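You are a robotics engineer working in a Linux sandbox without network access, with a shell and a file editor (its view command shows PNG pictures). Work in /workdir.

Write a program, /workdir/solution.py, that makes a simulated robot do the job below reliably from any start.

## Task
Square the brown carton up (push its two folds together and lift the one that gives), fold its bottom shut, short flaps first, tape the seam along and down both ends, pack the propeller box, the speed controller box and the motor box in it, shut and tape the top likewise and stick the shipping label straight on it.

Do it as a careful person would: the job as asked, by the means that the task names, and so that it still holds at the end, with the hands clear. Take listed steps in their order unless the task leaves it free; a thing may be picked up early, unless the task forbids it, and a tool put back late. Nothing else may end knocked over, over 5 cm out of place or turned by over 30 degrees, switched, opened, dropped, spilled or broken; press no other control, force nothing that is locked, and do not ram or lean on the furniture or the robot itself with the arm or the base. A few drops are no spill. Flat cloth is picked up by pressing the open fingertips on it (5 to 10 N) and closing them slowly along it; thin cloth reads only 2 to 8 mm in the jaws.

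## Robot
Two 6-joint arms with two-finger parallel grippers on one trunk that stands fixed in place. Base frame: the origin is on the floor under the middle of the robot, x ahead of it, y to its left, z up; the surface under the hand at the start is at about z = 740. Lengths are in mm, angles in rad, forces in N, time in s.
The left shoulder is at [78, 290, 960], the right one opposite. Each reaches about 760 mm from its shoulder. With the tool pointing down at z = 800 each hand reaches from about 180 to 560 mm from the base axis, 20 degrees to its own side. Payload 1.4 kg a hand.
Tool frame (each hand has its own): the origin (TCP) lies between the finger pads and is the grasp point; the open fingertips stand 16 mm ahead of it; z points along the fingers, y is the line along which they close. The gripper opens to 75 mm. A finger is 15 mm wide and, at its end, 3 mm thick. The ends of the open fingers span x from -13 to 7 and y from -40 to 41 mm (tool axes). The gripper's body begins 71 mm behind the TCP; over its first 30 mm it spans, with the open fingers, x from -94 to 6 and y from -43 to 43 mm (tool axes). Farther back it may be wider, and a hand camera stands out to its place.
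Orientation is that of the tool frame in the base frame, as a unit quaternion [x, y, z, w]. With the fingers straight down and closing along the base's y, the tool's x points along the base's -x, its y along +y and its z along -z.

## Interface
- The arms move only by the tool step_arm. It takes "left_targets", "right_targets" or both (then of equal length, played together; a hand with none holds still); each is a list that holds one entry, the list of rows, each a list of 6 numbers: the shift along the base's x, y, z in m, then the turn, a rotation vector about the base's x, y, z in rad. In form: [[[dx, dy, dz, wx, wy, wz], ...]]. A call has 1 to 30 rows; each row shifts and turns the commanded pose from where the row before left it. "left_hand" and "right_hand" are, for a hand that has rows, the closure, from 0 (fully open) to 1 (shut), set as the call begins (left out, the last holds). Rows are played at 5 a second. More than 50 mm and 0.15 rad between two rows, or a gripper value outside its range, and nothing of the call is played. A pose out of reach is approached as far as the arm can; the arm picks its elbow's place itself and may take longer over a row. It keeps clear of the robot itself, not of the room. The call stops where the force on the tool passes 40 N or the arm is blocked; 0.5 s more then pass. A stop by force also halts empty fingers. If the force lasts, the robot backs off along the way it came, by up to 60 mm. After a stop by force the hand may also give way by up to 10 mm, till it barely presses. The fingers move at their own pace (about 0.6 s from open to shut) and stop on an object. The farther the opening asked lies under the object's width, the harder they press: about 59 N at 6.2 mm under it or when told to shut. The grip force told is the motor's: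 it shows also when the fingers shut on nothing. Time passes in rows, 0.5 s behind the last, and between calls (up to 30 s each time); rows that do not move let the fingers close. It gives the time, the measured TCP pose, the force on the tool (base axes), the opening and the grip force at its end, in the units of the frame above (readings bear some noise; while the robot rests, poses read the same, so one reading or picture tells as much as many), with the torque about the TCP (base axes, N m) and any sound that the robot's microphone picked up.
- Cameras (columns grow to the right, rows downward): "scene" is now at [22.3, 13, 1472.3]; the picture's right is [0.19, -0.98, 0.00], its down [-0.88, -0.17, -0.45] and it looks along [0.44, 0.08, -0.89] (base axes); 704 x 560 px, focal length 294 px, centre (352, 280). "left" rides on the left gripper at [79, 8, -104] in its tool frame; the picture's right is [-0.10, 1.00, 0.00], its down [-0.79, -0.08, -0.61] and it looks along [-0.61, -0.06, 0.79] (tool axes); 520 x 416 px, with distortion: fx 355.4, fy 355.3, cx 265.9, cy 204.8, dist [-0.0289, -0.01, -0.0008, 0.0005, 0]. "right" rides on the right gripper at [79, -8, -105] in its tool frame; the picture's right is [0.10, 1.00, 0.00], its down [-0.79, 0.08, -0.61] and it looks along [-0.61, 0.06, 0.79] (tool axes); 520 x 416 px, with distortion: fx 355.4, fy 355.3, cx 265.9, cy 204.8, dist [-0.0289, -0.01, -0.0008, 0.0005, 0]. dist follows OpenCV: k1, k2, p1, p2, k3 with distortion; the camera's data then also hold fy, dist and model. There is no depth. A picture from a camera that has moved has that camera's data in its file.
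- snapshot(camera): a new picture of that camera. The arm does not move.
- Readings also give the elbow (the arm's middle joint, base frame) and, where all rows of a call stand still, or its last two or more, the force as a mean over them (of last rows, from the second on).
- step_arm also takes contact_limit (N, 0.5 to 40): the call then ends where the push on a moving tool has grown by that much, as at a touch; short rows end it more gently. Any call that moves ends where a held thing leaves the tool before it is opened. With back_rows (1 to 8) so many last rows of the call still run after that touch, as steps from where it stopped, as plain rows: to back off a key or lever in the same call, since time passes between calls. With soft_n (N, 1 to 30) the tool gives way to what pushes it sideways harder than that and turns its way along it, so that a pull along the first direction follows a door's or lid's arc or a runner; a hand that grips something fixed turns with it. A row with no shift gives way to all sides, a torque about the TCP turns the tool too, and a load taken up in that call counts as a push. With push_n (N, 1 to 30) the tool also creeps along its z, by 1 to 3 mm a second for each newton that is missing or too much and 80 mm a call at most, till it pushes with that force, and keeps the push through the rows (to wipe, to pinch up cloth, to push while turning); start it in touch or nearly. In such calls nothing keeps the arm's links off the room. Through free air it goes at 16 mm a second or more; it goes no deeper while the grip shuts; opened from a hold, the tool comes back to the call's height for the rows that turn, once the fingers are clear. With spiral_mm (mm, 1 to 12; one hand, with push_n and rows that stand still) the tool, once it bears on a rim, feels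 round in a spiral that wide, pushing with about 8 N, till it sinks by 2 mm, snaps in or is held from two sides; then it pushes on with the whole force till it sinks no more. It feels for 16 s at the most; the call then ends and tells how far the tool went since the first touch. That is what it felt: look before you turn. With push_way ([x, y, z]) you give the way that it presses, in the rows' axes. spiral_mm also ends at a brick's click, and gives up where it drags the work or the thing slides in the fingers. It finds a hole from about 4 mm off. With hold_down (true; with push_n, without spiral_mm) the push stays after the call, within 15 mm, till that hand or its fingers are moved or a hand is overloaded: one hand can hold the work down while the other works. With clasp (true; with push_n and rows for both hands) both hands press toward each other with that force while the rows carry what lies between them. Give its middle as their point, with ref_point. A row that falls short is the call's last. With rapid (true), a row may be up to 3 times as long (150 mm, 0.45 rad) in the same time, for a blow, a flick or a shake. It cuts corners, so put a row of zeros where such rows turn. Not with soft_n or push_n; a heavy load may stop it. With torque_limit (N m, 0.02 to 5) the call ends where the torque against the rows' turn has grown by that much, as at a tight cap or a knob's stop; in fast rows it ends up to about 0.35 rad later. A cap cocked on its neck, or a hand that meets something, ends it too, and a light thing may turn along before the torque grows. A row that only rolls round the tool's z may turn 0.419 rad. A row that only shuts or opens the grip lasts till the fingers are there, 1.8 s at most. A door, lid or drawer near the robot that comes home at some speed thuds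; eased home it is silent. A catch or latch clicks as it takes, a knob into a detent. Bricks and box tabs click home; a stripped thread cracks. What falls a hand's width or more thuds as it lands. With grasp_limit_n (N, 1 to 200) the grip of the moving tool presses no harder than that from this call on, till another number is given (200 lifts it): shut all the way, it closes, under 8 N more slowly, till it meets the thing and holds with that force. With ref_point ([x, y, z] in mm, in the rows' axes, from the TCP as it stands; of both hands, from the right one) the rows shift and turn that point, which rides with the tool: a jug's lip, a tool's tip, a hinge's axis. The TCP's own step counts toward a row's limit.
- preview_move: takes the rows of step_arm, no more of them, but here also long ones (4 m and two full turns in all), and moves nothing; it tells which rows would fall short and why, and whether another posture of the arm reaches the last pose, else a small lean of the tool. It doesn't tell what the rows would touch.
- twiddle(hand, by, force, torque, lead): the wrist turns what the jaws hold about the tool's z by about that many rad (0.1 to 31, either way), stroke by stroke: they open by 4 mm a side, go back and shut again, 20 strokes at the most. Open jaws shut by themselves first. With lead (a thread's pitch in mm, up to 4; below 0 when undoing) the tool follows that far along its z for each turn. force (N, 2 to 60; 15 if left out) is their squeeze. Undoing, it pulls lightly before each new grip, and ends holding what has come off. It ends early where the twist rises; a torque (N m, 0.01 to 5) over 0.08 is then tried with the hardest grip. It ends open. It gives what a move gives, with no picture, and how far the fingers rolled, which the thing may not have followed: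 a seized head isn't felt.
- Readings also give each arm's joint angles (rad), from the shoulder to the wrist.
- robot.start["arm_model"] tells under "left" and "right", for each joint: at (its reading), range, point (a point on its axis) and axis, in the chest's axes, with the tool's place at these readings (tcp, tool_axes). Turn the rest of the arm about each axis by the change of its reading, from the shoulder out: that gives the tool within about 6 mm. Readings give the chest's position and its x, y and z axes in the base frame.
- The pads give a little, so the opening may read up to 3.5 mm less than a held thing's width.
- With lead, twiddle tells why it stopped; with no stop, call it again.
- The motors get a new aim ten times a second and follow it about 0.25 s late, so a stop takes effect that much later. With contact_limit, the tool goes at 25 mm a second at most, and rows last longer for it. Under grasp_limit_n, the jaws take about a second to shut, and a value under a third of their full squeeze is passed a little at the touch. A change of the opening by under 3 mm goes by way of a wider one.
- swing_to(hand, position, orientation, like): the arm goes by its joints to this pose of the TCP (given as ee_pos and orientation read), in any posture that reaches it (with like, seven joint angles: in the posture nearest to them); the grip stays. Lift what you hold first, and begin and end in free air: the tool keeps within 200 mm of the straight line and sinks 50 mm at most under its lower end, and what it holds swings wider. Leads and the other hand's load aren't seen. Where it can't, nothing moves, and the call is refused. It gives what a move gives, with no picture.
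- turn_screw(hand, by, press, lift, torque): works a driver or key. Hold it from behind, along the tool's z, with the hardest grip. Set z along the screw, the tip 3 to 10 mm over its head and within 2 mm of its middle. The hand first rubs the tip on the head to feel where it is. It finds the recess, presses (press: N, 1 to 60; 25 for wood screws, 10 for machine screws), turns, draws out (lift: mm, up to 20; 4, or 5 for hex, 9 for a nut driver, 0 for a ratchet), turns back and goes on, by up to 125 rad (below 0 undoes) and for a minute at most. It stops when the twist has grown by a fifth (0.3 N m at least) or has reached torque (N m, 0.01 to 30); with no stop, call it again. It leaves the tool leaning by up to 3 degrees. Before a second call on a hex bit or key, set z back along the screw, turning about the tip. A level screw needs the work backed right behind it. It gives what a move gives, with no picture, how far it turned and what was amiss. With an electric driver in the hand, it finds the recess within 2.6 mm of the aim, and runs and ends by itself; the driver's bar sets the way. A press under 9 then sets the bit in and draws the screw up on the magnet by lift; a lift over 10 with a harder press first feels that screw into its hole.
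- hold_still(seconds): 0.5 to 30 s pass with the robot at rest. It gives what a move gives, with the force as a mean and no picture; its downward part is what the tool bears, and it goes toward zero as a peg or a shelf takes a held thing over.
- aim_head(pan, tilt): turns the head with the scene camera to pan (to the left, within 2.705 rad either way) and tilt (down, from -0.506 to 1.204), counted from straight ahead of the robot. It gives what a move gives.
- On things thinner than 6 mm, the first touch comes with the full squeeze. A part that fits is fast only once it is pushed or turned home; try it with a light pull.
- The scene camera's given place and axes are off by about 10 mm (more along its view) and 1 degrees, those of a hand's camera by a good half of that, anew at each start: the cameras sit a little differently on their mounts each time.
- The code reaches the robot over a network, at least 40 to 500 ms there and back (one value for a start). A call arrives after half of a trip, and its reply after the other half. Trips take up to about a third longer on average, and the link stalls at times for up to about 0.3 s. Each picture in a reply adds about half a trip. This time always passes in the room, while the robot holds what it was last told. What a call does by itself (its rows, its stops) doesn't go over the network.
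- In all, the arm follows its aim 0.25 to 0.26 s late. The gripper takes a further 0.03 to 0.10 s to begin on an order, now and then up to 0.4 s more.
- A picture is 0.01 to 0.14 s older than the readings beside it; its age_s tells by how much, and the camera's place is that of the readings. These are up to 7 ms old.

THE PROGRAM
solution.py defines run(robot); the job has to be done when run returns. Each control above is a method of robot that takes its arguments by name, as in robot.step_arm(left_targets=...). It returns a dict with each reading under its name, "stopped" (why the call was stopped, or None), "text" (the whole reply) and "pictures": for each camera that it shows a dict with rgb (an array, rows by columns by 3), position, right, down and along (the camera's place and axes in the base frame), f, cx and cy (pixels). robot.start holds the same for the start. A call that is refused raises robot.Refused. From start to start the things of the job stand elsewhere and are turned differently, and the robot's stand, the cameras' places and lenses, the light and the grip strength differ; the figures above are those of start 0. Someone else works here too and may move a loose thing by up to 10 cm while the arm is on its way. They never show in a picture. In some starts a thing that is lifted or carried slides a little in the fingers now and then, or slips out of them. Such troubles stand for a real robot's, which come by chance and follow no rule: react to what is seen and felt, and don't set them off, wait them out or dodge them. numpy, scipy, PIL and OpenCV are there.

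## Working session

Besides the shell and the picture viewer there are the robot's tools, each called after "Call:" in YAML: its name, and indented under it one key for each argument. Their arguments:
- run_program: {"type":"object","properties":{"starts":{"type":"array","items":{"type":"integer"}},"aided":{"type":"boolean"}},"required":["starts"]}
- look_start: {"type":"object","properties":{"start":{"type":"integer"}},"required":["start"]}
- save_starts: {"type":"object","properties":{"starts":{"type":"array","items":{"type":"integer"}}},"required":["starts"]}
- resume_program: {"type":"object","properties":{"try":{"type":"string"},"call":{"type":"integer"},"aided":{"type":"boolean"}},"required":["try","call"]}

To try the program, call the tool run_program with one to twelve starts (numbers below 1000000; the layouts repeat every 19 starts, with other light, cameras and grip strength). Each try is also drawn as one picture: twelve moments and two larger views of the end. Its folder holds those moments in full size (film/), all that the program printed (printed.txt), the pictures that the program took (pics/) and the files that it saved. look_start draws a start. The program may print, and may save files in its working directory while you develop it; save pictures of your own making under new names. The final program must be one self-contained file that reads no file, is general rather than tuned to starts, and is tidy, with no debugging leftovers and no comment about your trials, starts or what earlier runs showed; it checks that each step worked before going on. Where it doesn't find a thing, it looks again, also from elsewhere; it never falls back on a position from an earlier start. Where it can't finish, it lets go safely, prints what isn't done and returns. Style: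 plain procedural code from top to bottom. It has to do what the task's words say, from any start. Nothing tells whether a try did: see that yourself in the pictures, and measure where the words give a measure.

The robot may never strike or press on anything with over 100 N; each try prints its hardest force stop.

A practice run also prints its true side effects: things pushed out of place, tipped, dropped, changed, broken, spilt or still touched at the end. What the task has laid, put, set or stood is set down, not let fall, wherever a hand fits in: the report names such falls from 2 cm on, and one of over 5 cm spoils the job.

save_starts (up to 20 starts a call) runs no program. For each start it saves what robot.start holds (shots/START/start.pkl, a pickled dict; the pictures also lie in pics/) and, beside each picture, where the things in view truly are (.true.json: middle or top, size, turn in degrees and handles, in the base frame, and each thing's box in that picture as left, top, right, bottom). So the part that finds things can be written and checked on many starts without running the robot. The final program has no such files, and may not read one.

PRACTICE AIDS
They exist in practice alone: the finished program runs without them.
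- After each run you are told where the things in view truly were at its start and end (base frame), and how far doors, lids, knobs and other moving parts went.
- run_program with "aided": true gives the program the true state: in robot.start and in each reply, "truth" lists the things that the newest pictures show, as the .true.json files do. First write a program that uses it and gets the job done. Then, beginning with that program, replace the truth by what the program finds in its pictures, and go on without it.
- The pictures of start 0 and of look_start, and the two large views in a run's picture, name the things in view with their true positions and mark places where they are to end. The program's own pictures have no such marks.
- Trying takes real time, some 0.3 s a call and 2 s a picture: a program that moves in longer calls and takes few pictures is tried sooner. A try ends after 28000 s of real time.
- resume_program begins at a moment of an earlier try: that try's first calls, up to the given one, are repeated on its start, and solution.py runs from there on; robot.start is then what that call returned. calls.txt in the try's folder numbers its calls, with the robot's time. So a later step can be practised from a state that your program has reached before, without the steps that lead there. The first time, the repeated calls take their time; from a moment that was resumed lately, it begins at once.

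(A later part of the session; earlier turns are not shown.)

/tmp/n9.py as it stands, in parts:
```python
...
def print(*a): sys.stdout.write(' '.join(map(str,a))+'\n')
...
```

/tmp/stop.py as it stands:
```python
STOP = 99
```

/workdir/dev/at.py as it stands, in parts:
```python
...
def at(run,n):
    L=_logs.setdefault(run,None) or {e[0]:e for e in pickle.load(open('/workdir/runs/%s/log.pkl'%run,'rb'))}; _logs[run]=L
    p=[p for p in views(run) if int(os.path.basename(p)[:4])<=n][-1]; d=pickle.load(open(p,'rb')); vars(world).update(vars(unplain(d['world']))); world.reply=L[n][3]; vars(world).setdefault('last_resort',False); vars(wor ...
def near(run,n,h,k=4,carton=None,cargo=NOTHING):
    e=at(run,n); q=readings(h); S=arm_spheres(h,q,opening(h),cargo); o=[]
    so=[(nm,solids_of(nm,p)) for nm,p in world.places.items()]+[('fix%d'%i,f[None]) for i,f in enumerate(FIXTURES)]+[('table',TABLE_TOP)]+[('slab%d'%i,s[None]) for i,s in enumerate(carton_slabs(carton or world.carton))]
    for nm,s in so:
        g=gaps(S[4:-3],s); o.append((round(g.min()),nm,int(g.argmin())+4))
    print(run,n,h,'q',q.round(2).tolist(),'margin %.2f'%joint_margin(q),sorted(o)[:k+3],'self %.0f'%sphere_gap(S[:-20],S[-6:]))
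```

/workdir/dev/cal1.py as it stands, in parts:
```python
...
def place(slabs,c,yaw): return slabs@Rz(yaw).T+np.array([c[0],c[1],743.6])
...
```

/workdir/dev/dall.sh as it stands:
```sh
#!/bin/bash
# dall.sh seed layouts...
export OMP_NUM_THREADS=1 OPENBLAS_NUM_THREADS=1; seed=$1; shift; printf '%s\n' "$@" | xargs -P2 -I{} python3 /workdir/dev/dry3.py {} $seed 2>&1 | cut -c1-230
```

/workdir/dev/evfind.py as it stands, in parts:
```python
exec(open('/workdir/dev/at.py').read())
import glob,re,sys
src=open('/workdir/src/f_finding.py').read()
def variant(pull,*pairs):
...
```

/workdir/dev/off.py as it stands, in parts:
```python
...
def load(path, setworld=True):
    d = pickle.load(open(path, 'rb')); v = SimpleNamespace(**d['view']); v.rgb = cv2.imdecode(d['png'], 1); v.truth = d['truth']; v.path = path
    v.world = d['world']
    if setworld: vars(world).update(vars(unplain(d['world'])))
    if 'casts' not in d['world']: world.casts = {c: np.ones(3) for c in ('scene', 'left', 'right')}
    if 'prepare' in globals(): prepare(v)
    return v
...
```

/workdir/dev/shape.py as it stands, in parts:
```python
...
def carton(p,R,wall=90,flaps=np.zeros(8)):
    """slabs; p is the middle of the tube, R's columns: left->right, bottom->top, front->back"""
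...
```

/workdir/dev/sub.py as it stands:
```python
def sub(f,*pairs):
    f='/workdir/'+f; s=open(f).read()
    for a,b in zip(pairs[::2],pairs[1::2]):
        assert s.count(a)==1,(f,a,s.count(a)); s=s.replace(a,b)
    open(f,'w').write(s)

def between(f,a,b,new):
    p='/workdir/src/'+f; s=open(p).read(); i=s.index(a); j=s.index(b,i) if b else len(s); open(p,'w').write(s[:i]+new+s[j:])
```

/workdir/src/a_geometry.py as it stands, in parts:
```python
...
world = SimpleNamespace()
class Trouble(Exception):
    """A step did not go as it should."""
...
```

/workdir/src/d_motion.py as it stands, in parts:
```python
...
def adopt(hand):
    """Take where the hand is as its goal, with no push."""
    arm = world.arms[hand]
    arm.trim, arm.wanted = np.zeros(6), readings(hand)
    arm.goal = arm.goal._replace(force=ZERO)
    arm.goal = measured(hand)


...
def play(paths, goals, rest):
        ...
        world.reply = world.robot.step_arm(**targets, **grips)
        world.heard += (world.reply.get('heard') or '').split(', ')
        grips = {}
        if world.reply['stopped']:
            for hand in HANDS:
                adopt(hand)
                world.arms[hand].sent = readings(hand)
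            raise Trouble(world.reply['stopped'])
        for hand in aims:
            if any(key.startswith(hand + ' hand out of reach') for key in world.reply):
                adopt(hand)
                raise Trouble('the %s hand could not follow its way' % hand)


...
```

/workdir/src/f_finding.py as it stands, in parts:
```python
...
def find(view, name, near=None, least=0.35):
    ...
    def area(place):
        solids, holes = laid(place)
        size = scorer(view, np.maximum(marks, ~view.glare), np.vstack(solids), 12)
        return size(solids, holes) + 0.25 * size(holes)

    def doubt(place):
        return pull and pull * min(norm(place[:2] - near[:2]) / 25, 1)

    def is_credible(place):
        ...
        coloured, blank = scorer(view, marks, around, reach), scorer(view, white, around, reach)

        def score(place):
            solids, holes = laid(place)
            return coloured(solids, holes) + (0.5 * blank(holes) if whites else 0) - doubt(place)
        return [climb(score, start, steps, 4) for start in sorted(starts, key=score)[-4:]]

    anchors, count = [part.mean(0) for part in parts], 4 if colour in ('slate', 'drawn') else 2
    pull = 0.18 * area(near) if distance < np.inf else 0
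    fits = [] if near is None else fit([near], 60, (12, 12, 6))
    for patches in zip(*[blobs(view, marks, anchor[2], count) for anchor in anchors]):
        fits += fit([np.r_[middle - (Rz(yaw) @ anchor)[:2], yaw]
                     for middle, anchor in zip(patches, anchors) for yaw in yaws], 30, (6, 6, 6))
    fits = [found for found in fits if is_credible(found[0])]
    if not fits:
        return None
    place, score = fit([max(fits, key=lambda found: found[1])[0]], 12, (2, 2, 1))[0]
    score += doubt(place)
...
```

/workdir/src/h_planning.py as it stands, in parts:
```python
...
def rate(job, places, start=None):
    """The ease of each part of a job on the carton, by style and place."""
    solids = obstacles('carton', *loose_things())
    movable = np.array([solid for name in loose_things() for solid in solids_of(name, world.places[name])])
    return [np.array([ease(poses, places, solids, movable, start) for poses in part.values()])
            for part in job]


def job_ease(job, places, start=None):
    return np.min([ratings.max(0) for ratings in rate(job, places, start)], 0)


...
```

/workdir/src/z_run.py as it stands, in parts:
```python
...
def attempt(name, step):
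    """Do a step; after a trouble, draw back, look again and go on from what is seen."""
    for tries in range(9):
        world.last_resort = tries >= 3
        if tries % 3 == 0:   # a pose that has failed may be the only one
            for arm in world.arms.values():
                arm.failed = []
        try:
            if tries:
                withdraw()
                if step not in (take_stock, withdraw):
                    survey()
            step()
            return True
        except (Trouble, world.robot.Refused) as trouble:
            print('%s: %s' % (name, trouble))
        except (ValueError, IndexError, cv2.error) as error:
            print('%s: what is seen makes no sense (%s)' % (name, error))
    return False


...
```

```bash
cd /workdir; sed -n 334,352p runs/064_start121/out.txt | cut -c1-190; echo ...; sed -n 843,885p runs/064_start121/out.txt | cut -c1-190; echo ======; sed -n 345,368p runs/064_start127/out.txt | cut -c1-190; echo =====;  sed -n 608,630p runs/064_start114/out.txt | cut -c1-190
```

```text
STEP 6 tape the bottom cpu 88
 238    FIND scene tape gun [ 265.4 -781.  -168.2] q 0.43 err [-170.6  -65.  -178.2]
 238  >> put_aside tape gun
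 238  >> relocate tape gun
 239    FIND scene tape gun [ 267.2 -780.5 -168.2] q 0.43 err [-168.8  -64.5 -178.2]
      GRASP tape gun right ease 0.64 [ 267. -780. -168.] [-54. -16. 771.] [ 0.  0. -1.]
 239  >> pick tape gun right
 240  649 come_over r [ 317. -753.  846.] e [-3.4  2.4 -7.1] [ 0.6  0.7 -0.2] F [-0.   0.6  1.8] w48
 241    FIND right tape gun [ 424.8 -716.7   11. ] q 0.81 err [-11.2  -0.7   1. ]
PRINT tape the bottom: the tape gun is not where it was seen
 241  >> withdraw
 242  652 withdraw l [ 326.  324. 1001.] e [-0.6  0.6  0.2] [0.2 0.1 0.1] F [ 0.1 -0.1 -0.2] w34
 243  654 withdraw l [ 314.  323. 1069.] e [-2.2  0.4 -1.4] [0.1 0.1 0.1] F [-0.1 -0.2  0.8] w34
 244  656 withdraw r [ 313. -751.  839.] e [-2.7  1.7 -4.8] [ 0.6  0.6 -0.3] F [0.2 0.2 1.1] w58
 245  658 withdraw r [ 314. -751.  859.] e [-2.5  1.4 -5.2] [ 0.6  0.6 -0.2] F [0.2 0.2 1.2] w58
 246  664 park l [ 329.  324. 1000.] e [-2.3  1.9 -1.1] [0.3 0.2 0.1] F [ 0.  -0.8  0.6] w34
 246  664 park r [ 294. -435. 1000.] e [-1.1  1.2 -3.4] [ 0.4  0.1 -0.1] F [-0.3  0.4  2.2] w58
 249    FIND scene tape gun [ 415.8 -716.7   11. ] q 0.45 err [-20.2  -0.7   1. ]
 249    SEEN T1 [ 338.2 -164.4    5.8] wall 87 flaps [40 85 40 86  4  0  0  4] q 0.5673991453682206
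...
STEP 11 tape the top cpu 163
 556    FIND scene tape gun [ 268.7 -776.  -168.9] q 0.45 err [-168.3  -65.  -179.9]
 556  >> put_aside tape gun
 556  >> relocate tape gun
 557    FIND scene tape gun [ 269.  -776.9 -168.1] q 0.45 err [-168.   -65.9 -179.1]
      GRASP tape gun right ease 0.77 [ 269. -777. -168.] [-54. -16. 771.] [ 0.  0. -1.]
 557  >> pick tape gun right
 558 1519 come_over r [ 318. -750.  846.] e [-1.9  0.8 -3. ] [ 0.6  0.6 -0. ] F [ 0.4 -0.4  0.5] w48
 559    FIND right tape gun [ 438.  -722.6    5.2] q 0.80 err [  1.  -11.6  -5.8]
PRINT tape the top: the tape gun is not where it was seen
 559  >> withdraw
 560 1522 withdraw l [ 330.  327. 1000.] e [-1.2  1.5  0.4] [0.2 0.1 0.3] F [ 0.3 -0.7 -0.3] w34
 561 1525 withdraw l [ 317.  326. 1069.] e [ 0.1  2.3 -0.3] [0.2 0.3 0.5] F [ 0.2 -1.1  0.3] w34
 562 1527 withdraw r [ 317. -749.  844.] e [-0.8  0.6 -1.5] [ 0.4  0.4 -0.3] F [ 0.2 -0.3  0.3] w58
 563 1528 withdraw r [ 317. -749.  864.] e [-1.2  0.5 -2.2] [ 0.3  0.3 -0.2] F [0.1 0.  0.5] w58
 564 1534 park l [ 329.  324. 1000.] e [ 0.   4.2 -1.3] [0.3 0.6 0.2] F [ 0.3 -1.9  0.9] w34
 564 1534 park r [ 294. -435. 1000.] e [ 2.2  1.2 -0.1] [0.4 0.2 0.1] F [-0.3 -0.8  0. ] w58
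 567    FIND scene tape gun [ 254.5 -780.3 -168.1] q 0.41 err [-182.5  -69.3 -179.1]
 567    SEEN T3 [ 368.2 -304.8    9.8] wall 90 flaps [90 87 90 87 41 86 41 86] q 0.5827450620569453
        TRUE T3 [ 375.4 -304.5    9.8] wall 89 flaps [90 87 90 87 40 87 40 87] known 00101111 res 0.4 err [-7.2 -0.3 -0.1]
 568    FIND scene tape gun [ 252.5 -780.3 -168.1] q 0.41 err [-184.5  -69.3 -179.1]
 568  >> put_aside tape gun
 568  >> relocate tape gun
 569    FIND scene tape gun [ 256.  -779.3 -168.1] q 0.41 err [-181.   -68.3 -179.1]
      GRASP tape gun right ease 0.33 [ 256. -779. -168.] [-54. -16. 771.] [ 0.  0. -1.]
 569  >> pick tape gun right
 570 1546 come_over r [ 305. -752.  846.] e [-2.3  1.4 -2.8] [0.3 0.4 0.1] F [0.2 0.2 0.6] w48
 571    FIND right tape gun [ 435.5 -719.8    7.1] q 0.85 err [-1.5 -8.8 -3.9]
PRINT tape the top: the tape gun is not where it was seen
 571  >> withdraw
 572 1549 withdraw l [328. 324. 999.] e [-0.   0.5 -0.2] [-0.  -0.   0.1] F [-0.  -0.3  0.2] w44
 573 1551 withdraw l [ 316.  323. 1067.] e [-0.6 -0.  -0.8] [0.2 0.  0. ] F [-0.1  0.2  0.4] w44
 574 1553 withdraw r [ 303. -751.  843.] e [-0.6 -0.8 -0.2] [-0.2  0.2 -0.2] F [0.  0.1 0.2] w58
 575 1555 withdraw r [ 303. -751.  863.] e [-2.   0.2 -2.1] [ 0.   0.3 -0.3] F [0.1 0.4 0.5] w58
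 576 1560 park l [ 329.  324. 1000.] e [-0.8 -0.2 -1.1] [ 0.4  0.2 -0.1] F [-0.1  0.6  0.6] w44
 576 1560 park r [ 294. -435. 1000.] e [-0.2  0.6 -0.8] [ 0.4  0.1 -0.1] F [0.1 0.1 0.6] w58
 579    FIND scene tape gun [ 254.2 -779.5 -168.1] q 0.41 err [-182.8  -68.5 -179.1]
 579    SEEN T3 [ 368.2 -304.8    9.8] wall 90 flaps [90 87 90 87 41 86 41 86] q 0.5849314837099748
        TRUE T3 [ 375.4 -304.5    9.8] wall 89 flaps [90 87 90 87 40 87 40 87] known 00101111 res 0.4 err [-7.2 -0.3 -0.1]
 580    FIND scene tape gun [ 254.1 -779.8 -167.5] q 0.41 err [-182.9  -68.8 -178.5]
 580  >> put_aside tape gun
 580  >> relocate tape gun
 581    FIND scene tape gun [ 254.  -780.1 -167.8] q 0.41 err [-183.   -69.1 -178.8]
======
      ease max 0.88 at [ 407.1 -151.7   40.3], n>0.7: 1 of 1
      << arrange [None]
 232    FIND scene tape gun [ 522.2 -565.5   30.8] q 0.68 err [ 0.2 -3.5 -0.2]
      GRASP tape gun right ease 1.45 [ 522. -566.   31.] [-38. -16. 771.] [ 0.3  0.  -1. ]
 232  >> pick tape gun right
 233  597 come_over r [ 481. -609.  843.] e [ 1.  -2.6 -6.4] [0.2 0.1 0.1] F [0.1 0.3 0.7] w48
 234    FIND right tape gun [ 520.8 -569.    30.5] q 0.91 err [-1.2 -7.  -0.5]
 235  600 pick r [ 498. -599.  771.] e [ 0.8 -2.7 -3.4] [ 0.3 -0.2 -0. ] F [ 0.5  0.3 -0.2] w48
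 236  602 settle r [ 498. -599.  771.] e [-1.7  2.1 -8.2] [0.4 0.8 0.2] F [-0.3 -0.1  1.7] w48
 237  603 settle r [ 498. -599.  771.] e [-0.3  1.2 -1.9] [-0.1  0.2  0.1] F [-0.4 -0.1  0.8] w48
 238  604 settle r [ 498. -599.  771.] e [-1.1  1.8 -0.6] [0.2 0.5 0.1] F [ 0.1 -0.4  0.3] w48
 239  606 settle r [ 498. -599.  771.] e [ 4.1 -3.2  5.5] [-0.4 -0.7 -0.1] F [ 0.2 -0.1 -1. ] w48
PRINT tape the bottom: the fingers do not get round the tape gun
 239  >> withdraw
 240  608 withdraw l [ 329.  326. 1002.] e [-0.1  1.3  0. ] [-0.  -0.  -0.1] F [ 0.1 -0.8  0.1] w26
 241  610 withdraw l [ 316.  325. 1070.] e [-1.7  2.1 -1.5] [-0.4  0.1 -0.1] F [ 0.1 -1.8  1.3] w26
 242  612 withdraw r [ 502. -603.  778.] e [ 4.2 -4.1  4.2] [-0.8 -0.8 -0. ] F [-0.2  0.2 -0.5] w58
 243  614 withdraw r [ 491. -609.  846.] e [ 1.3 -0.7 -3.4] [ 0.3  0.2 -0. ] F [-0.  -0.1  0.6] w58
 244  619 park l [ 329.  324. 1000.] e [-0.8  1.8 -1.9] [-0.1  0.4 -0.2] F [ 0.1 -1.2  1.4] w26
 244  619 park r [ 294. -435. 1000.] e [ 0.1 -3.1 -1.9] [-0.   0.4  0. ] F [0.4 1.2 1.3] w58
 247    FIND scene propeller box [287.2 195.5  -4.8] q 0.90 err [ 9.2 -8.5  0.2]
 247    SEEN T1 [ 407.  -151.6   40.3] wall 89 flaps [40 86 40 86  4  1 -1  2] q 0.6854034864479955
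        TRUE T1 [ 405.3 -145.2   40.4] wall 90 flaps [41 86 40 86  1  0 -1  2] known 11111100 res 1.2 err [ 1.7 -6.5 -0.1]
 248    FIND scene tape gun [ 522.5 -566.5   29.8] q 0.69 err [ 0.5 -4.5 -1.2]
=====
 411 1016 park l [ 329.  324. 1000.] e [-1.1  2.6 -2. ] [0.4 0.2 0.1] F [-0.1 -1.   1.3] w75
 412    FIND scene motor box [269.4  98.8 -78.4] q 0.72 err [ 0.4 -3.2  0.6]
      GRASP motor box right ease 1.29 [269.  99. -78.] [  0.  13. 770.] [ 0.  0. -1.]
 412  >> pick motor box right
 413 1021 come_over r [282. 101. 845.] e [-3.2  4.3 -2.7] [-0.1  0.5  0.1] F [ 1.2 -0.2  1.2] w75
 414    FIND right motor box [272.9 100.5 -79.8] q 1.01 err [ 3.9 -1.5 -0.8]
 415 1025 pick r [286. 103. 770.] e [-4.   2.6 -0.9] [-0.2  0.6 -0.1] F [ 1.1 -0.2  0.5] w75
 416 1026 settle r [286. 103. 770.] e [ 0.4 -3.7 -3.1] [-0.6 -0.3 -0.1] F [-0.2  0.   1.2] w75
 417 1027 settle r [286. 103. 770.] e [-1.2 -1.1 -1. ] [0.  0.4 0.3] F [-0.1 -0.   0.1] w75
 418 1034 pick r [286. 103. 770.] e [-0.4  0.2  1.8] [0.2 0.3 0.3] F [-0.   0.2 -0.8] w0
 419 1036 pick r [286. 103. 770.] e [0.2 0.5 1.7] [0.2 0.1 0.3] F [-0.1  0.1 -0.7] w75
PRINT pack the boxes: the fingers have missed the motor box
 419  >> withdraw
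 420 1038 withdraw l [ 329.  327. 1000.] e [-0.1  0.6  0. ] [0.2 0.  0.4] F [ 0.  -0.1 -0. ] w75
 421 1041 withdraw l [ 316.  326. 1068.] e [-0.5  1.2 -2.4] [ 0.2 -0.1  0.5] F [-0.4 -0.5  1.7] w75
 422 1042 withdraw r [286. 103. 772.] e [-0.6 -1.5  1.2] [-0.3  0.4 -0.1] F [-0.   0.5 -0.8] w75
 423 1044 withdraw r [286. 103. 842.] e [0.7 0.6 0.9] [-0.1  0.3  0.2] F [ 0.1  0.6 -0.7] w75
 424 1049 park r [ 294. -435. 1000.] e [-0.2  0.5  0.8] [-0.2  0.3  0.2] F [-0.  -0.6 -0.8] w75
 424 1049 park l [ 329.  324. 1000.] e [-0.3  2.1 -1.7] [0.1 0.4 0.5] F [ 0. -1.  1.] w75
 427    SEEN T3 [ 380.  -209.    -2.2] wall 89 flaps [90 86 89 86  2  1  1  1] q 0.765951902644997
        TRUE T3 [ 382.2 -208.    -2. ] wall 89 flaps [90 90 89 90  1  0  1 -1] known 01011111 res 0.6 err [-2.2 -1.  -0.2]
 427  >> arrange packing
      ease max 1.10 at [ 380.  -209.    -2.2], n>0.7: 1 of 1
```

```bash
cd /workdir; cat > /tmp/t1.py <<'EOF'
import pickle,glob
for f in sorted(glob.glob('/workdir/runs/0[3-6]*/log.pkl')):
    try: L=pickle.load(open(f,'rb'))
    except Exception as e: continue
    for i,e in enumerate(L):
        ks=[k for k in e[3] if 'out of reach' in k]
        if ks:
            n=max(len(v[0]) for k,v in e[2].items() if k.endswith('targets'))
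            t0=[x[3]['time'] for x in L[:i] if 'time' in x[3]][-1:] or [0]
            print(f[14:28],e[0],'rows',n,'dt %.1f'%(e[3]['time']-t0[0]),e[3]['stopped'],[str(e[3][k])[:130] for k in ks])
            if '064_start120' in f and e[0]==344: print(e[3]['text'][:1500])
EOF
python3 /tmp/t1.py | cut -c1-330 | tail -45
```

```text
044_start10/lo 208 rows 10 dt 2.3 None ["row 6 (row 6: the arm would meet the robot's body; short by 6.0 mm and 0.0 rad)"]
044_start10/lo 220 rows 10 dt 2.5 None ["row 5 (row 5: the arm would meet the robot's body; short by 9.0 mm and 0.0 rad)"]
044_start10/lo 232 rows 10 dt 2.3 None ["row 5 (row 5: the arm would meet the robot's body; short by 9.0 mm and 0.0 rad)"]
044_start17/lo 107 rows 5 dt 2.2 None ["row 1 (row 1: the arm can't take that pose from this posture; short by 0.0 mm and 0.052 rad)"]
051_start48/lo 586 rows 13 dt 7.2 None ["row 9 (row 9: the arm would meet the robot's body; short by 5.0 mm and 0.017 rad)"]
051_start48/lo 596 rows 13 dt 8.5 None ["row 9 (row 9: the arm would meet the robot's body; short by 8.0 mm and 0.035 rad)"]
051_start57/lo 420 rows 10 dt 3.0 None ["row 7 (row 7: the arm would meet the robot's body; short by 7.0 mm and 0.0 rad)"]
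051_start57/lo 449 rows 10 dt 3.2 None ["row 8 (row 8: the arm would meet the robot's body; short by 8.0 mm and 0.0 rad)"]
064_start120/l 344 rows 10 dt 1.8 None ["row 1 (row 1: the arm would meet the robot's body; short by 17.0 mm and 0.035 rad)"]
time: 905.3
left_ee_pos: [317.5, 325.7, 997.2]
left_orientation: [-0.074, 0.993, 0.011, 0.091]
left_ft_force: [0.3, -0.5, -2.6]
left_moment: [-0.01, -0.06, 0.05]
left_width: 0.0
left_gripper_force: 41.6
left_joint angles: [-0.098, -0.051, 0.0, 1.789, 1.22, 1.588, 0.051]
left_elbow: [66.8, 301.1, 1223.9]
right_ee_pos: [267.5, 143.4, 838.2]
right_orientation: [0.992, 0.017, 0.122, -0.002]
right_ft_force: [-1.9, -7.7, 0.5]
right_moment: [-0.05, -0.06, -0.03]
right_width: 63.5
right_gripper_force: 0.1
right_joint angles: [1.295, 0.817, 0.0, 1.307, 0.941, 1.803, -1.89]
right_elbow: [118.0, -95.1, 1141.0]
right hand out of reach, approached as far as the arm can: row 1 (row 1: the arm would meet the robot's body; short by 17.0 mm and 0.035 rad)
right joints allow a turn about the tool's z of: [0.0, 0.0]
chest position: [-0.0, -0.0, 960.1]
chest axes: [[1.0, 0.0, 0.0], [0.0, 1.0, 0.0], [0.0, 0.0, 1.0]]
head pan, tilt: [-0.3, 1.082]
064_start120/l 349 rows 30 dt 4.1 None ['row 16 (row 16: joint 4 at its end (1 is at the shoulder); short by 11.0 mm and 0.07 rad)']
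064_start120/l 352 rows 18 dt 1.0 None ['row 1 (row 1: joint 4 at its end (1 is at the shoulder); short by 13.0 mm and 0.087 rad)']
```

```bash
cd /workdir; head -24 src/a_geometry.py; python3 - <<'EOF'
exec(open('/workdir/dev/sub.py').read())
sub('src/d_motion.py',"""        for hand in aims:
            if any(key.startswith(hand + ' hand out of reach') for key in world.reply):
                adopt(hand)
                raise Trouble('the %s hand could not follow its way' % hand)
""","""        for key in world.reply:
            if 'hand out of reach' in key:   # the call has ended at the row that fell short
                row = first + int(re.search(r'\\d+', str(world.reply[key])).group())
                for hand in aims:
                    adopt(hand)
                    world.arms[hand].sent = aims[hand][row]
                raise Trouble('the %s hand could not follow its way' % key.split()[0])
""")
sub('src/f_finding.py',"""        return pull and pull * min(norm(place[:2] - near[:2]) / 25, 1)
""","""        return pull and pull * np.clip((norm(place[:2] - near[:2]) - 45 * (view.camera == 'scene')) / 25, 0, 1)
""","""    pull = 0.18 * area(near) if distance < np.inf else 0
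""","""    pull = 0 if near is None else 0.18 * area(near)
""")
EOF
awk 'length>110{print FILENAME": "FNR}' src/*.py
```

```text
"""Sets up, packs, tapes and labels the brown carton with two arms.

The carton is squared lying on its side, stood on its head to have its bottom shut and taped,
turned upright, packed, shut, taped and labelled. Lengths are in mm, forces in N, joint angles
in rad and all other angles in degrees.
"""
from collections import namedtuple
from types import SimpleNamespace

import cv2
import numpy as np
from numpy.linalg import norm
from scipy.optimize import least_squares
from scipy.spatial.transform import Rotation

DEG = np.pi / 180
ZERO = np.zeros(3)
AHEAD, LEFT, UP = np.eye(3)
TABLE = 740.0

# What is known as the job goes on: the robot, its last readings, and where the things are.
world = SimpleNamespace()


src/f_finding.py: 69
```

```bash
cd /workdir; python3 - <<'EOF'
exec(open('/workdir/dev/sub.py').read())
sub('src/a_geometry.py','"""\nfrom collections','"""\nimport re\nfrom collections')
sub('src/f_finding.py',"""        return pull and pull * np.clip((norm(place[:2] - near[:2]) - 45 * (view.camera == 'scene')) / 25, 0, 1)
""","""        leeway = 45 if view.camera == 'scene' else 0
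        return pull and pull * np.clip((norm(place[:2] - near[:2]) - leeway) / 25, 0, 1)
""")
sub('src/h_planning.py',"""    return np.min([ratings.max(0) for ratings in rate(job, places, start)], 0)
""","""    \"\"\"The ease of a whole job for each place; less where it has failed again and again.\"\"\"
    easy = np.min([ratings.max(0) for ratings in rate(job, places, start)], 0)
    for place in world.shunned:
        alike = (np.abs(places - place) < [20, 25, 6]).all(1)
        easy[alike] = 0.3 * np.minimum(easy[alike], 1)
    return easy
""")
sub('src/z_run.py',"""        if tries % 3 == 0:   # a pose that has failed may be the only one
            for arm in world.arms.values():
                arm.failed = []
""","""        if tries % 3 == 0:   # a pose that has failed may be the only one, or the carton may stand badly
            world.shunned = [world.carton.place] if tries and world.carton else []
            for arm in world.arms.values():
                arm.failed = []
""")
sub('dev/at.py',"vars(world).setdefault('last_resort',False);","vars(world).setdefault('last_resort',False); vars(world).setdefault('shunned',[]);")
EOF
cat dev/b.sh; ls dev; cat dev/dry3.py
```

```text
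#!/bin/bash
# b.sh STOP [extra.py] : dev build that stops before step STOP
echo "STOP = ${1:-99}" > /tmp/stop.py; /workdir/dev/build.sh /tmp/stop.py dev/x2.py $2
at.py
b.sh
build.sh
cal042.pkl
cal1.py
cal2.py
cal3.py
ck.py
crop.py
dall.sh
devcal.py
dragtest.py
dry.py
dry2.py
dry3.py
e1.py
e10.py
e11.py
e12.py
e13.py
e14.py
e15.py
e16.py
e17.py
e18.py
e19.py
e2.py
e20.py
e21.py
e22.py
e23.py
e24.py
e25.py
e3.py
e4.py
e5.py
e6.py
e7.py
e8.py
e9.py
edge.py
emap.py
evfind.py
f.sh
final_v1.py
fq.py
gunpicks.py
insp.py
kin.py
last.sh
layouts.pkl
layouts.py
lib0.py
lib1.py
lib2.py
maps.py
mk.sh
mont.py
off.py
overlay.py
p1.py
s2.sh
s3.sh
scat.py
shape.py
shotv.py
sph.py
sq.sh
sub.py
sum.sh
top.py
unused.py
viz.py
x1.py
x2.py
x3.py
zoom.py
"""dry3.py layout [seed]: whole job with ideal arms and eyes; log /tmp/dry/N/out.txt, map /tmp/dry/N/map.png"""
import sys,pickle,os,glob,time,numpy as np
s0=int(sys.argv[1]); seed=int(sys.argv[2]) if len(sys.argv)>2 else 0; D='/tmp/dry/%d'%s0; os.makedirs(D,exist_ok=True); os.chdir(D); STOP=99
exec(compile(''.join(open(f).read() for f in sorted(glob.glob('/workdir/src/*.py'))+['/workdir/dev/overlay.py','/workdir/dev/x2.py','/workdir/dev/top.py']),'all','exec'))
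open('all.py','w').write(''.join(open(f).read() for f in sorted(glob.glob('/workdir/src/*.py'))+['/workdir/dev/overlay.py','/workdir/dev/x2.py']))
dev.dry=True; st=pickle.load(open('/workdir/shots/%d/start.pkl'%s0,'rb')); rng=np.random.default_rng(seed); maps=[]
class Robot:
    class Refused(Exception): pass
    def __init__(s): s.start=st; s.r=dict(st)
    def step_arm(s,**k):
        s.r['time']+=.2*max(len(k.get(h+'_targets',[[]])[0]) for h in HANDS)+1; dev.n+=1
        return dict(s.r,heard='rip, rip, rip, snap')
    def __getattr__(s,n): return lambda **k: dict(s.r)
start(Robot()); world.last_resort=False; dev.width={}; dev.bad=[]
def readings(h): return world.arms[h].wanted
def opening(h): g=world.arms[h].goal; return max(g.jaws,g.cargo.width-1.5,dev.width.get(h,0))
_pick=pick
def pick(name,hand,grasp):
    dev.last=name; dev.width[hand]=holding(name,grasp).cargo.width-1.5; _pick(name,hand,grasp); dev.width={}
def take(camera): dev.views+=1; return SimpleNamespace(camera=camera)
def find(view,name,near=None,least=0): return near
def find_carton(view,beliefs):
    world.quality=0; c=beliefs[0]; maps.append(topmap(world.places,c,title=str(dev.n),k=.28))
    return c._replace(place=c.place+rng.normal(0,1,3)*[4,4,1.5]*(seed>0))
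def make_sure_of_carton(): pass
def check_tape(v): pass
def lies_in_carton(*a): return True
def white_share(*a): return 0
def label_on_carton(*a): return ZERO
_p2=play
def play(paths,goals,rest):
    n=max(len(p) for p in paths.values()); S={h:arm_spheres(h,paths[h][np.minimum(np.arange(n),len(paths[h])-1),:6],max(goals[h].jaws,goals[h].cargo.width),goals[h].cargo) if h in paths else spheres_now(h)[None] for h in HANDS}
    _p2(paths,goals,rest); out=[]
    for h in paths:
        for name,so in [(n,solids_of(n,p)) for n,p in world.places.items()]+[('fix',FIXTURES)]:
            g=gaps(S[h][:,:-2],so).min()
            if g<6 and name!=getattr(dev,'last',0): out.append('%s-%s %.0f'%(h[0],name,g))
        for name,so in (('carton',carton_slabs(world.carton)),('table',TABLE_TOP)):
            g=gaps(S[h][:,4:-2],so).min()
            if g<0: log('         near',h[0],name,'%.0f'%g,np.unravel_index(gaps(S[h][:,4:-2],so).argmin(),S[h][:,4:-2].shape[:2])[1]+4)
    g=sphere_gap(S['left'],S['right']).min()
    if g<10: out.append('arms %.0f'%g)
    if out: log('         HIT',*out); dev.bad+=out
pl,cp=pickle.load(open('/workdir/dev/layouts.pkl','rb'))[s0]; world.places=dict(pl); world.carton=Carton(cp,FLAT,2.0,np.zeros(8)); world.right=min(pl['tape gun'][1]-290,-750)
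world.front=max(obstacles('leaflet')[len(FIXTURES):].reshape(-1,3)[:,0].min(),190)
if seed:
    for h in HANDS: world.arms[h].errors=rng.normal(0,1,24)*ARM_ERRORS
t=time.time(); res='OK'; maps.append(topmap(world.places,world.carton,title='start',k=.28))
for k,(name,step) in list(enumerate(STEPS))[1:]:
    log('STEP',k,name)
    try: step()
    except Exception as e: log(traceback.format_exc()); res='FAIL %s: %r'%(name,e); pickle.dump(plain(world),open('world.pkl','wb')); break
_out.flush(); T=open('out.txt').read()
sys.stdout.write('%d %s cpu %.0f sim %.0f calls %d views %d carries %d picks %d %s\n'%(s0,res,time.time()-t,world.reply['time'],dev.n,dev.views,T.count('>> carry'),T.count('>> pick'),sorted(set(dev.bad))[:6]))
maps.append(topmap(world.places,world.carton,[spheres_now(h) for h in HANDS],title='end',k=.28)); maps+=[maps[0]*0]*(-len(maps)%5)
cv2.imwrite('map.png',np.vstack([np.hstack(maps[i:i+5]) for i in range(0,len(maps),5)])[...,::-1])
```

```bash
cd /workdir; cat dev/x2.py; cat dev/build.sh; sed -i 's/world.last_resort=False; dev.width/world.last_resort=False; world.shunned=[]; dev.width/' dev/dry3.py; dev/dall.sh 7 3 10
```

```text
def fmt(c): return 'T%d %s wall %.0f flaps %s' % (c.turns, np.round(c.place, 1), c.wall, np.round(c.flaps).astype(int))
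def print(*a): log('PRINT', *a)
_survey = survey
def survey():
    v = _survey(); log('%4d    SEEN' % dev.n, fmt(world.carton), 'q', np.array(world.quality))
    if dev.dry: return v
    c, known, res = true_carton(dev.truth_carton, world.carton)
    if c: log('        TRUE', fmt(c), 'known', ''.join('01'[int(k)] for k in known), 'res %.1f' % res, 'err', world.carton.place - c.place)
    return v
_take2 = take
def take(camera):
    v = _take2(camera)
    if camera == 'scene': dev.truth_carton = dev.seen
    return v
_find = find
def find(view, name, near=None, least=0.35):
    p = _find(view, name, near, least); t = true_place(name) if {'tape gun': 'red tape gun', 'leaflet': 'carton leaflet'}.get(name, name) in dev.seen else None
    if not dev.dry and (sys._getframe(1).f_code.co_name != 'survey' or p is None or (t is not None and has_moved(p, t, 90))):
        log('%4d    FIND' % dev.n, view.camera, name, p, 'q %.2f' % np.ravel(world.quality)[0], 'err', None if p is None or t is None else np.r_[(p - t)[:2], wrap(p[2] - t[2])])
    return p
def traced(name):
    f = globals()[name]
    def g(*a, **k):
        log('%4d  >> %s' % (dev.n, name), *[x.__name__ if callable(x) else x for x in a if isinstance(x, (str, int, float)) or callable(x) or (isinstance(x, np.ndarray) and x.shape == (3,))])
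        r = f(*a, **k)
        if r is not None: log('      << %s' % name, r)
        return r
    globals()[name] = g
for _n in ('drag_gun', 'arrange', 'carry', 'pick', 'put', 'relocate', 'put_aside', 'withdraw', 'hold_flaps_down'): traced(_n)
_lic = lies_in_carton
def lies_in_carton(name, view):
    r = _lic(name, view); log('      CHECK in carton', name, r, '%.4f' % world.quality); return r
_ws = white_share
def white_share(view, solid):
    r = _ws(view, solid); log('      CHECK white %.2f' % r); return r
_loc = label_on_carton
def label_on_carton(view):
    r = _loc(view); log('      CHECK label', r, [(n, t['centre'], t['yaw']) for n, t in dev.seen.items() if 'label' in n and 'feeder' not in n], world.carton.place); return r
_job_ease = job_ease
def job_ease(job, places, start=None):
    e = _job_ease(job, places, start); log('      ease max %.2f at %s, n>0.7: %d of %d' % (e.max(), places[e.argmax()], (e > .7).sum(), len(e))); return e
_print = print
class Abort(BaseException): pass
def print(*a):
    _print(*a); dev.troubles = getattr(dev, 'troubles', 0) + 1
    if dev.troubles > globals().get('MAX_TROUBLES', 5) or world.reply["time"] > 2700: raise Abort()
def checkpoint(k):
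    if dev.dry: return
    world.reply = world.robot.hold_still(seconds=0.5); os.makedirs('ckpt', exist_ok=True)
    pickle.dump({'world': plain(world), 'k': k, 'truth': dev.truth}, open('ckpt/%02d_%04d_%.1f.pkl' % (k, dev.n, world.reply['time']), 'wb'))
    log('CHECKPOINT step %d call %d' % (k, dev.n))
def restore(path, robot):
    d = pickle.load(open(path, 'rb')); vars(world).update(vars(unplain(d['world']))); world.robot = robot; dev.truth = d['truth']; dev.n = int(os.path.basename(path).split('_')[1])
    vars(world).setdefault('random', np.random.default_rng(0)); [vars(a).setdefault('failed', []) for a in world.arms.values()]
    log('RESUMED', path); return d['k']
def run(robot):
    import glob
    robot = Recorder(robot); world.arms = {}; first = 0
    try:
        if dev.dry: first = restore(dev.dry, robot)
        elif robot.start['time'] > 1:
            def miss(p): r = pickle.load(open(p, 'rb'))['world']['reply']; return sum(np.abs(np.array(r[h + '_joint angles']) - robot.start[h + '_joint angles']).sum() for h in HANDS) + abs(r['time'] - robot.start['time']) / 100
            paths = [p for p in glob.glob('/workdir/runs/*/ckpt/*.pkl') if abs(float(p[:-4].split('_')[-1]) - robot.start['time']) < 3]
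            first = restore(min(sorted(paths)[::-1], key=miss), robot)
        else: dev.truth = {t['name']: t for t in robot.start.get('truth', [])}; start(robot)
        for k, (name, step) in list(enumerate(STEPS))[first:]:
            if k > first: checkpoint(k)
            if k >= STOP: break
            log('STEP', k, name, 'cpu %.0f' % _time.process_time())
            if not attempt(name, step): log('GAVE UP', name); withdraw(); break
        else: withdraw(); log('ALL DONE')
    except Abort: log('ABORTED')
    except Exception: log(traceback.format_exc())
    log('END time %.0f calls %d cpu %.0f' % (world.reply['time'], dev.n, _time.process_time()))
    if not dev.dry: dump()

_pick0, _put0 = pick, put
def pick(name, hand, grasp):
    log('      GRASP', name, hand, 'ease %.2f' % grasp_ease(name, hand, grasp, world.places[name][None])[0], world.places[name].round(), grasp.p.round(), grasp.R[:, 2].round(1)); return _pick0(name, hand, grasp)
def put(name, hand, grasp, place):
    log('      PLACE', name, hand, 'ease %.2f' % grasp_ease(name, hand, grasp, place[None])[0], place.round()); return _put0(name, hand, grasp, place)
#!/bin/bash
# build.sh            -> final solution.py ;  build.sh x.py -> dev solution with overlay and x.py
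cd /workdir; if [ -z "$1" ]; then cat src/*.py | grep -v "world.quality" > solution.py; else cat src/*.py dev/overlay.py "$@" > solution.py; fi; python3 -m py_compile solution.py; date
3 OK cpu 77 sim 1202 calls 395 views 60 carries 9 picks 11 ['l-label feeder -1', 'l-label feeder -13', 'l-label feeder -5']
10 OK cpu 92 sim 1325 calls 443 views 68 carries 12 picks 13 ['l-label feeder -11', 'l-label feeder -6', 'l-label feeder 0', 'l-label feeder 6', 'l-motor box 5', 'r-fix 1']
```

```bash
cd /workdir; echo "MAX_TROUBLES = 10" > /tmp/mt.py; dev/b.sh 99 /tmp/mt.py; cp -r src /tmp/src_1405
```

```text
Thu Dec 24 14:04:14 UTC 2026
```

Call:
run_program:
  starts: [133,134,135,136,137,138,139,140,141,142,143,144]
  aided: true

```text
start 133: the program ran to its end; ended at 1606 s after 649 calls; force stops 0; side effects: none; picture: runs/071_start133/film.png
truly, at the start (base frame, mm): brown carton middle [365.0, -80.0, 742.0], turned -90.0 degrees; propeller box middle [365.0, 155.0, 754.0], turned -93.0 degrees; brown carton inside top [323.0, -80.0, 813.0], turned -90.0 degrees; speed controller box middle [222.0, 278.0, 753.0], turned 2.0 degrees; motor box middle [237.0, 108.0, 761.0], turned -65.0 degrees; shipping label middle [468.0, 150.0, 815.0], turned -90.0 degrees; brown carton left bottom flap middle [285.0, -45.0, 748.0], turned to 0.0 degrees (shut 90.0, open 0.0); brown carton front bottom flap middle [281.0, -80.0, 742.0], turned to 0.0 degrees (shut 90.0, open 0.0); brown carton left wall middle [365.0, -45.0, 748.0], turned to 2.0 degrees (shut 90.0, open 0.0); label feeder middle [501.0, 150.0, 777.0], turned -90.0 degrees; brown carton back bottom flap middle [281.0, -220.0, 751.0], turned to 0.0 degrees (shut 90.0, open 0.0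); brown carton left top flap middle [445.0, -45.0, 748.0], turned to 0.0 degrees (shut 90.0, open 0.0); brown carton back wall middle [365.0, -220.0, 751.0], turned to 178.0 degrees (shut 90.0, open 0.0); brown carton front top flap middle [449.0, -80.0, 742.0], turned to 0.0 degrees (shut 90.0, open 0.0); brown carton back top flap middle [449.0, -220.0, 751.0], turned to 0.0 degrees (shut 90.0, open 0.0); red tape gun middle [389.0, -441.0, 769.0], turned 10.0 degrees
truly, at the end (base frame, mm): motor box middle [422.0, -213.0, 767.0], turned 36.0 degrees; shipping label middle [455.0, -167.0, 841.0], turned -145.0 degrees; red tape gun middle [388.0, -438.0, 769.0], turned 11.0 degrees; brown carton back top flap middle [400.0, -210.0, 838.0], turned to 89.8 degrees (shut 90.0, open 0.0); brown carton back wall middle [371.0, -231.0, 790.0], turned to 91.8 degrees (shut 90.0, open 0.0); brown carton right top flap middle [468.0, -246.0, 834.0], turned to 89.9 degrees (shut 90.0, open 0.0); brown carton right wall middle [490.0, -275.0, 790.0], turned to 88.2 degrees (shut 90.0, open 0.0); label feeder middle [501.0, 150.0, 777.0], turned -90.0 degrees; brown carton front top flap middle [456.0, -165.0, 838.0], turned to 90.3 degrees (shut 90.0, open 0.0); brown carton left top flap middle [388.0, -129.0, 834.0], turned to 89.9 degrees (shut 90.0, open 0.0); brown carton left wall middle [366.0, -101.0, 790.0], turned to 88.2 degrees (shut 90.0, open 0.0)
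truly, parts that move: brown carton left bottom flap turns from 90 (shut) to 0 (open) degrees: 0 at the start, 0 to 144.6 on the way, 89.7 at the end; brown carton front bottom flap turns from 90 (shut) to 0 (open) degrees: 0 at the start, -1.5 to 90.3 on the way, 89.9 at the end; brown carton left wall turns from 90 (shut) to 0 (open) degrees: 2 at the start, 2 to 135 on the way, 88.2 at the end; brown carton back bottom flap turns from 90 (shut) to 0 (open) degrees: 0 at the start, -1.5 to 90.4 on the way, 89.9 at the end; brown carton left top flap turns from 90 (shut) to 0 (open) degrees: 0 at the start, -1.4 to 146.2 on the way, 89.9 at the end; brown carton back wall turns from 90 (shut) to 0 (open) degrees: 178 at the start, 45 to 178 on the way, 91.8 at the end; brown carton front top flap turns from 90 (shut) to 0 (open) degrees: 0 at the start, 0 to 90.3 on the way, 90.3 at the end; brown carton back top flap turns from 90 (shut) to 0 (open) degrees: 0 at the start, -0.5 to 90.3 on the way, 89.8 at the end

start 134: the program ran to its end; ended at 1628 s after 725 calls; force stops 0; side effects: none; picture: runs/071_start134/film.png
truly, at the start (base frame, mm): brown carton middle [496.0, -140.0, 742.0], turned -93.0 degrees; propeller box middle [468.0, 75.0, 754.0], turned -103.0 degrees; brown carton inside top [454.0, -138.0, 813.0], turned -93.0 degrees; speed controller box middle [396.0, 284.0, 753.0], turned 81.0 degrees; motor box middle [327.0, 28.0, 761.0], turned -6.0 degrees; shipping label middle [550.0, 207.0, 815.0], turned -93.0 degrees; brown carton left bottom flap middle [418.0, -101.0, 748.0], turned to 0.0 degrees (shut 90.0, open 0.0); brown carton front bottom flap middle [412.0, -136.0, 742.0], turned to 0.0 degrees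 (shut 90.0, open 0.0); brown carton back bottom flap middle [405.0, -275.0, 751.0], turned to 0.0 degrees (shut 90.0, open 0.0); brown carton left wall middle [498.0, -105.0, 748.0], turned to 2.0 degrees (shut 90.0, open 0.0); brown carton back wall middle [488.0, -280.0, 751.0], turned to 178.0 degrees (shut 90.0, open 0.0); brown carton left top flap middle [578.0, -110.0, 748.0], turned to 0.0 degrees (shut 90.0, open 0.0); brown carton front top flap middle [580.0, -145.0, 742.0], turned to 0.0 degrees (shut 90.0, open 0.0); brown carton back top flap middle [572.0, -285.0, 751.0], turned to 0.0 degrees (shut 90.0, open 0.0); label feeder middle [583.0, 206.0, 777.0], turned -93.0 degrees
truly, at the end (base frame, mm): motor box middle [442.0, -161.0, 766.0], turned -51.0 degrees; shipping label middle [476.0, -116.0, 840.0], turned -142.0 degrees; brown carton back wall middle [392.0, -183.0, 790.0], turned to 91.0 degrees (shut 90.0, open 0.0); brown carton back top flap middle [420.0, -161.0, 838.0], turned to 89.9 degrees (shut 90.0, open 0.0); label feeder middle [583.0, 206.0, 777.0], turned -93.0 degrees; red tape gun middle [535.0, -470.0, 769.0], turned -13.0 degrees; brown carton right wall middle [514.0, -222.0, 790.0], turned to 89.0 degrees (shut 90.0, open 0.0); brown carton front top flap middle [475.0, -114.0, 838.0], turned to 90.3 degrees (shut 90.0, open 0.0); brown carton left top flap middle [404.0, -82.0, 834.0], turned to 89.9 degrees (shut 90.0, open 0.0); brown carton left wall middle [381.0, -54.0, 790.0], turned to 89.0 degrees (shut 90.0, open 0.0)
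truly, parts that move: brown carton left bottom flap turns from 90 (shut) to 0 (open) degrees: 0 at the start, 0 to 146.2 on the way, 89.7 at the end; brown carton front bottom flap turns from 90 (shut) to 0 (open) degrees: 0 at the start, -1.5 to 90.4 on the way, 89.9 at the end; brown carton back bottom flap turns from 90 (shut) to 0 (open) degrees: 0 at the start, -1.5 to 90.3 on the way, 89.9 at the end; brown carton left wall turns from 90 (shut) to 0 (open) degrees: 2 at the start, 2 to 135 on the way, 89 at the end; brown carton back wall turns from 90 (shut) to 0 (open) degrees: 178 at the start, 45 to 178 on the way, 91 at the end; brown carton left top flap turns from 90 (shut) to 0 (open) degrees: 0 at the start, -1.3 to 145.1 on the way, 89.9 at the end; brown carton front top flap turns from 90 (shut) to 0 (open) degrees: 0 at the start, 0 to 90.3 on the way, 90.3 at the end; brown carton back top flap turns from 90 (shut) to 0 (open) degrees: 0 at the start, -0.2 to 90.3 on the way, 89.9 at the end

start 135: the program ran to its end; ended at 1785 s after 769 calls; force stops 0; side effects: none; picture: runs/071_start135/film.png
truly, at the start (base frame, mm): brown carton middle [440.0, -151.0, 742.0], turned -90.0 degrees; propeller box middle [415.0, 105.0, 754.0], turned -93.0 degrees; brown carton inside top [398.0, -151.0, 813.0], turned -90.0 degrees; speed controller box middle [299.0, 194.0, 753.0], turned 64.0 degrees; motor box middle [341.0, 30.0, 761.0], turned -88.0 degrees; shipping label middle [518.0, 100.0, 815.0], turned -90.0 degrees; brown carton back bottom flap middle [356.0, -291.0, 751.0], turned to 0.0 degrees (shut 90.0, open 0.0); brown carton front bottom flap middle [356.0, -151.0, 742.0], turned to 0.0 degrees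 (shut 90.0, open 0.0); brown carton left bottom flap middle [360.0, -116.0, 748.0], turned to 0.0 degrees (shut 90.0, open 0.0); brown carton back wall middle [440.0, -291.0, 751.0], turned to 178.0 degrees (shut 90.0, open 0.0); brown carton left wall middle [440.0, -116.0, 748.0], turned to 2.0 degrees (shut 90.0, open 0.0); brown carton back top flap middle [524.0, -291.0, 751.0], turned to 0.0 degrees (shut 90.0, open 0.0); brown carton front top flap middle [524.0, -151.0, 742.0], turned to 0.0 degrees (shut 90.0, open 0.0); brown carton left top flap middle [520.0, -116.0, 748.0], turned to 0.0 degrees (shut 90.0, open 0.0); label feeder middle [551.0, 100.0, 777.0], turned -90.0 degrees; red tape gun middle [439.0, -491.0, 769.0], turned 10.0 degrees
truly, at the end (base frame, mm): motor box middle [429.0, -214.0, 766.0], turned -140.0 degrees; shipping label middle [463.0, -172.0, 840.0], turned -141.0 degrees; red tape gun middle [438.0, -487.0, 769.0], turned 10.0 degrees; brown carton back top flap middle [407.0, -218.0, 838.0], turned to 89.8 degrees (shut 90.0, open 0.0); brown carton back wall middle [379.0, -240.0, 790.0], turned to 90.5 degrees (shut 90.0, open 0.0); brown carton right top flap middle [479.0, -251.0, 834.0], turned to 89.9 degrees (shut 90.0, open 0.0); brown carton right wall middle [501.0, -278.0, 790.0], turned to 89.5 degrees (shut 90.0, open 0.0); brown carton front top flap middle [462.0, -172.0, 838.0], turned to 90.3 degrees (shut 90.0, open 0.0); brown carton left top flap middle [390.0, -139.0, 834.0], turned to 89.9 degrees (shut 90.0, open 0.0); label feeder middle [551.0, 100.0, 777.0], turned -90.0 degrees; brown carton left wall middle [367.0, -112.0, 790.0], turned to 89.5 degrees (shut 90.0, open 0.0)
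truly, parts that move: brown carton back bottom flap turns from 90 (shut) to 0 (open) degrees: 0 at the start, -1.5 to 90.3 on the way, 89.9 at the end; brown carton front bottom flap turns from 90 (shut) to 0 (open) degrees: 0 at the start, -1.5 to 90.4 on the way, 89.9 at the end; brown carton left bottom flap turns from 90 (shut) to 0 (open) degrees: 0 at the start, 0 to 148.6 on the way, 89.7 at the end; brown carton back wall turns from 90 (shut) to 0 (open) degrees: 178 at the start, 45 to 178 on the way, 90.5 at the end; brown carton left wall turns from 90 (shut) to 0 (open) degrees: 2 at the start, 2 to 135 on the way, 89.5 at the end; brown carton back top flap turns from 90 (shut) to 0 (open) degrees: 0 at the start, -0.4 to 90.4 on the way, 89.8 at the end; brown carton front top flap turns from 90 (shut) to 0 (open) degrees: 0 at the start, 0 to 90.4 on the way, 90.3 at the end; brown carton left top flap turns from 90 (shut) to 0 (open) degrees: 0 at the start, -1.5 to 145 on the way, 89.9 at the end

start 136: the program ran to its end; ended at 1884 s after 823 calls; force stops 1, the hardest at 40 N; side effects: none; picture: runs/071_start136/film.png
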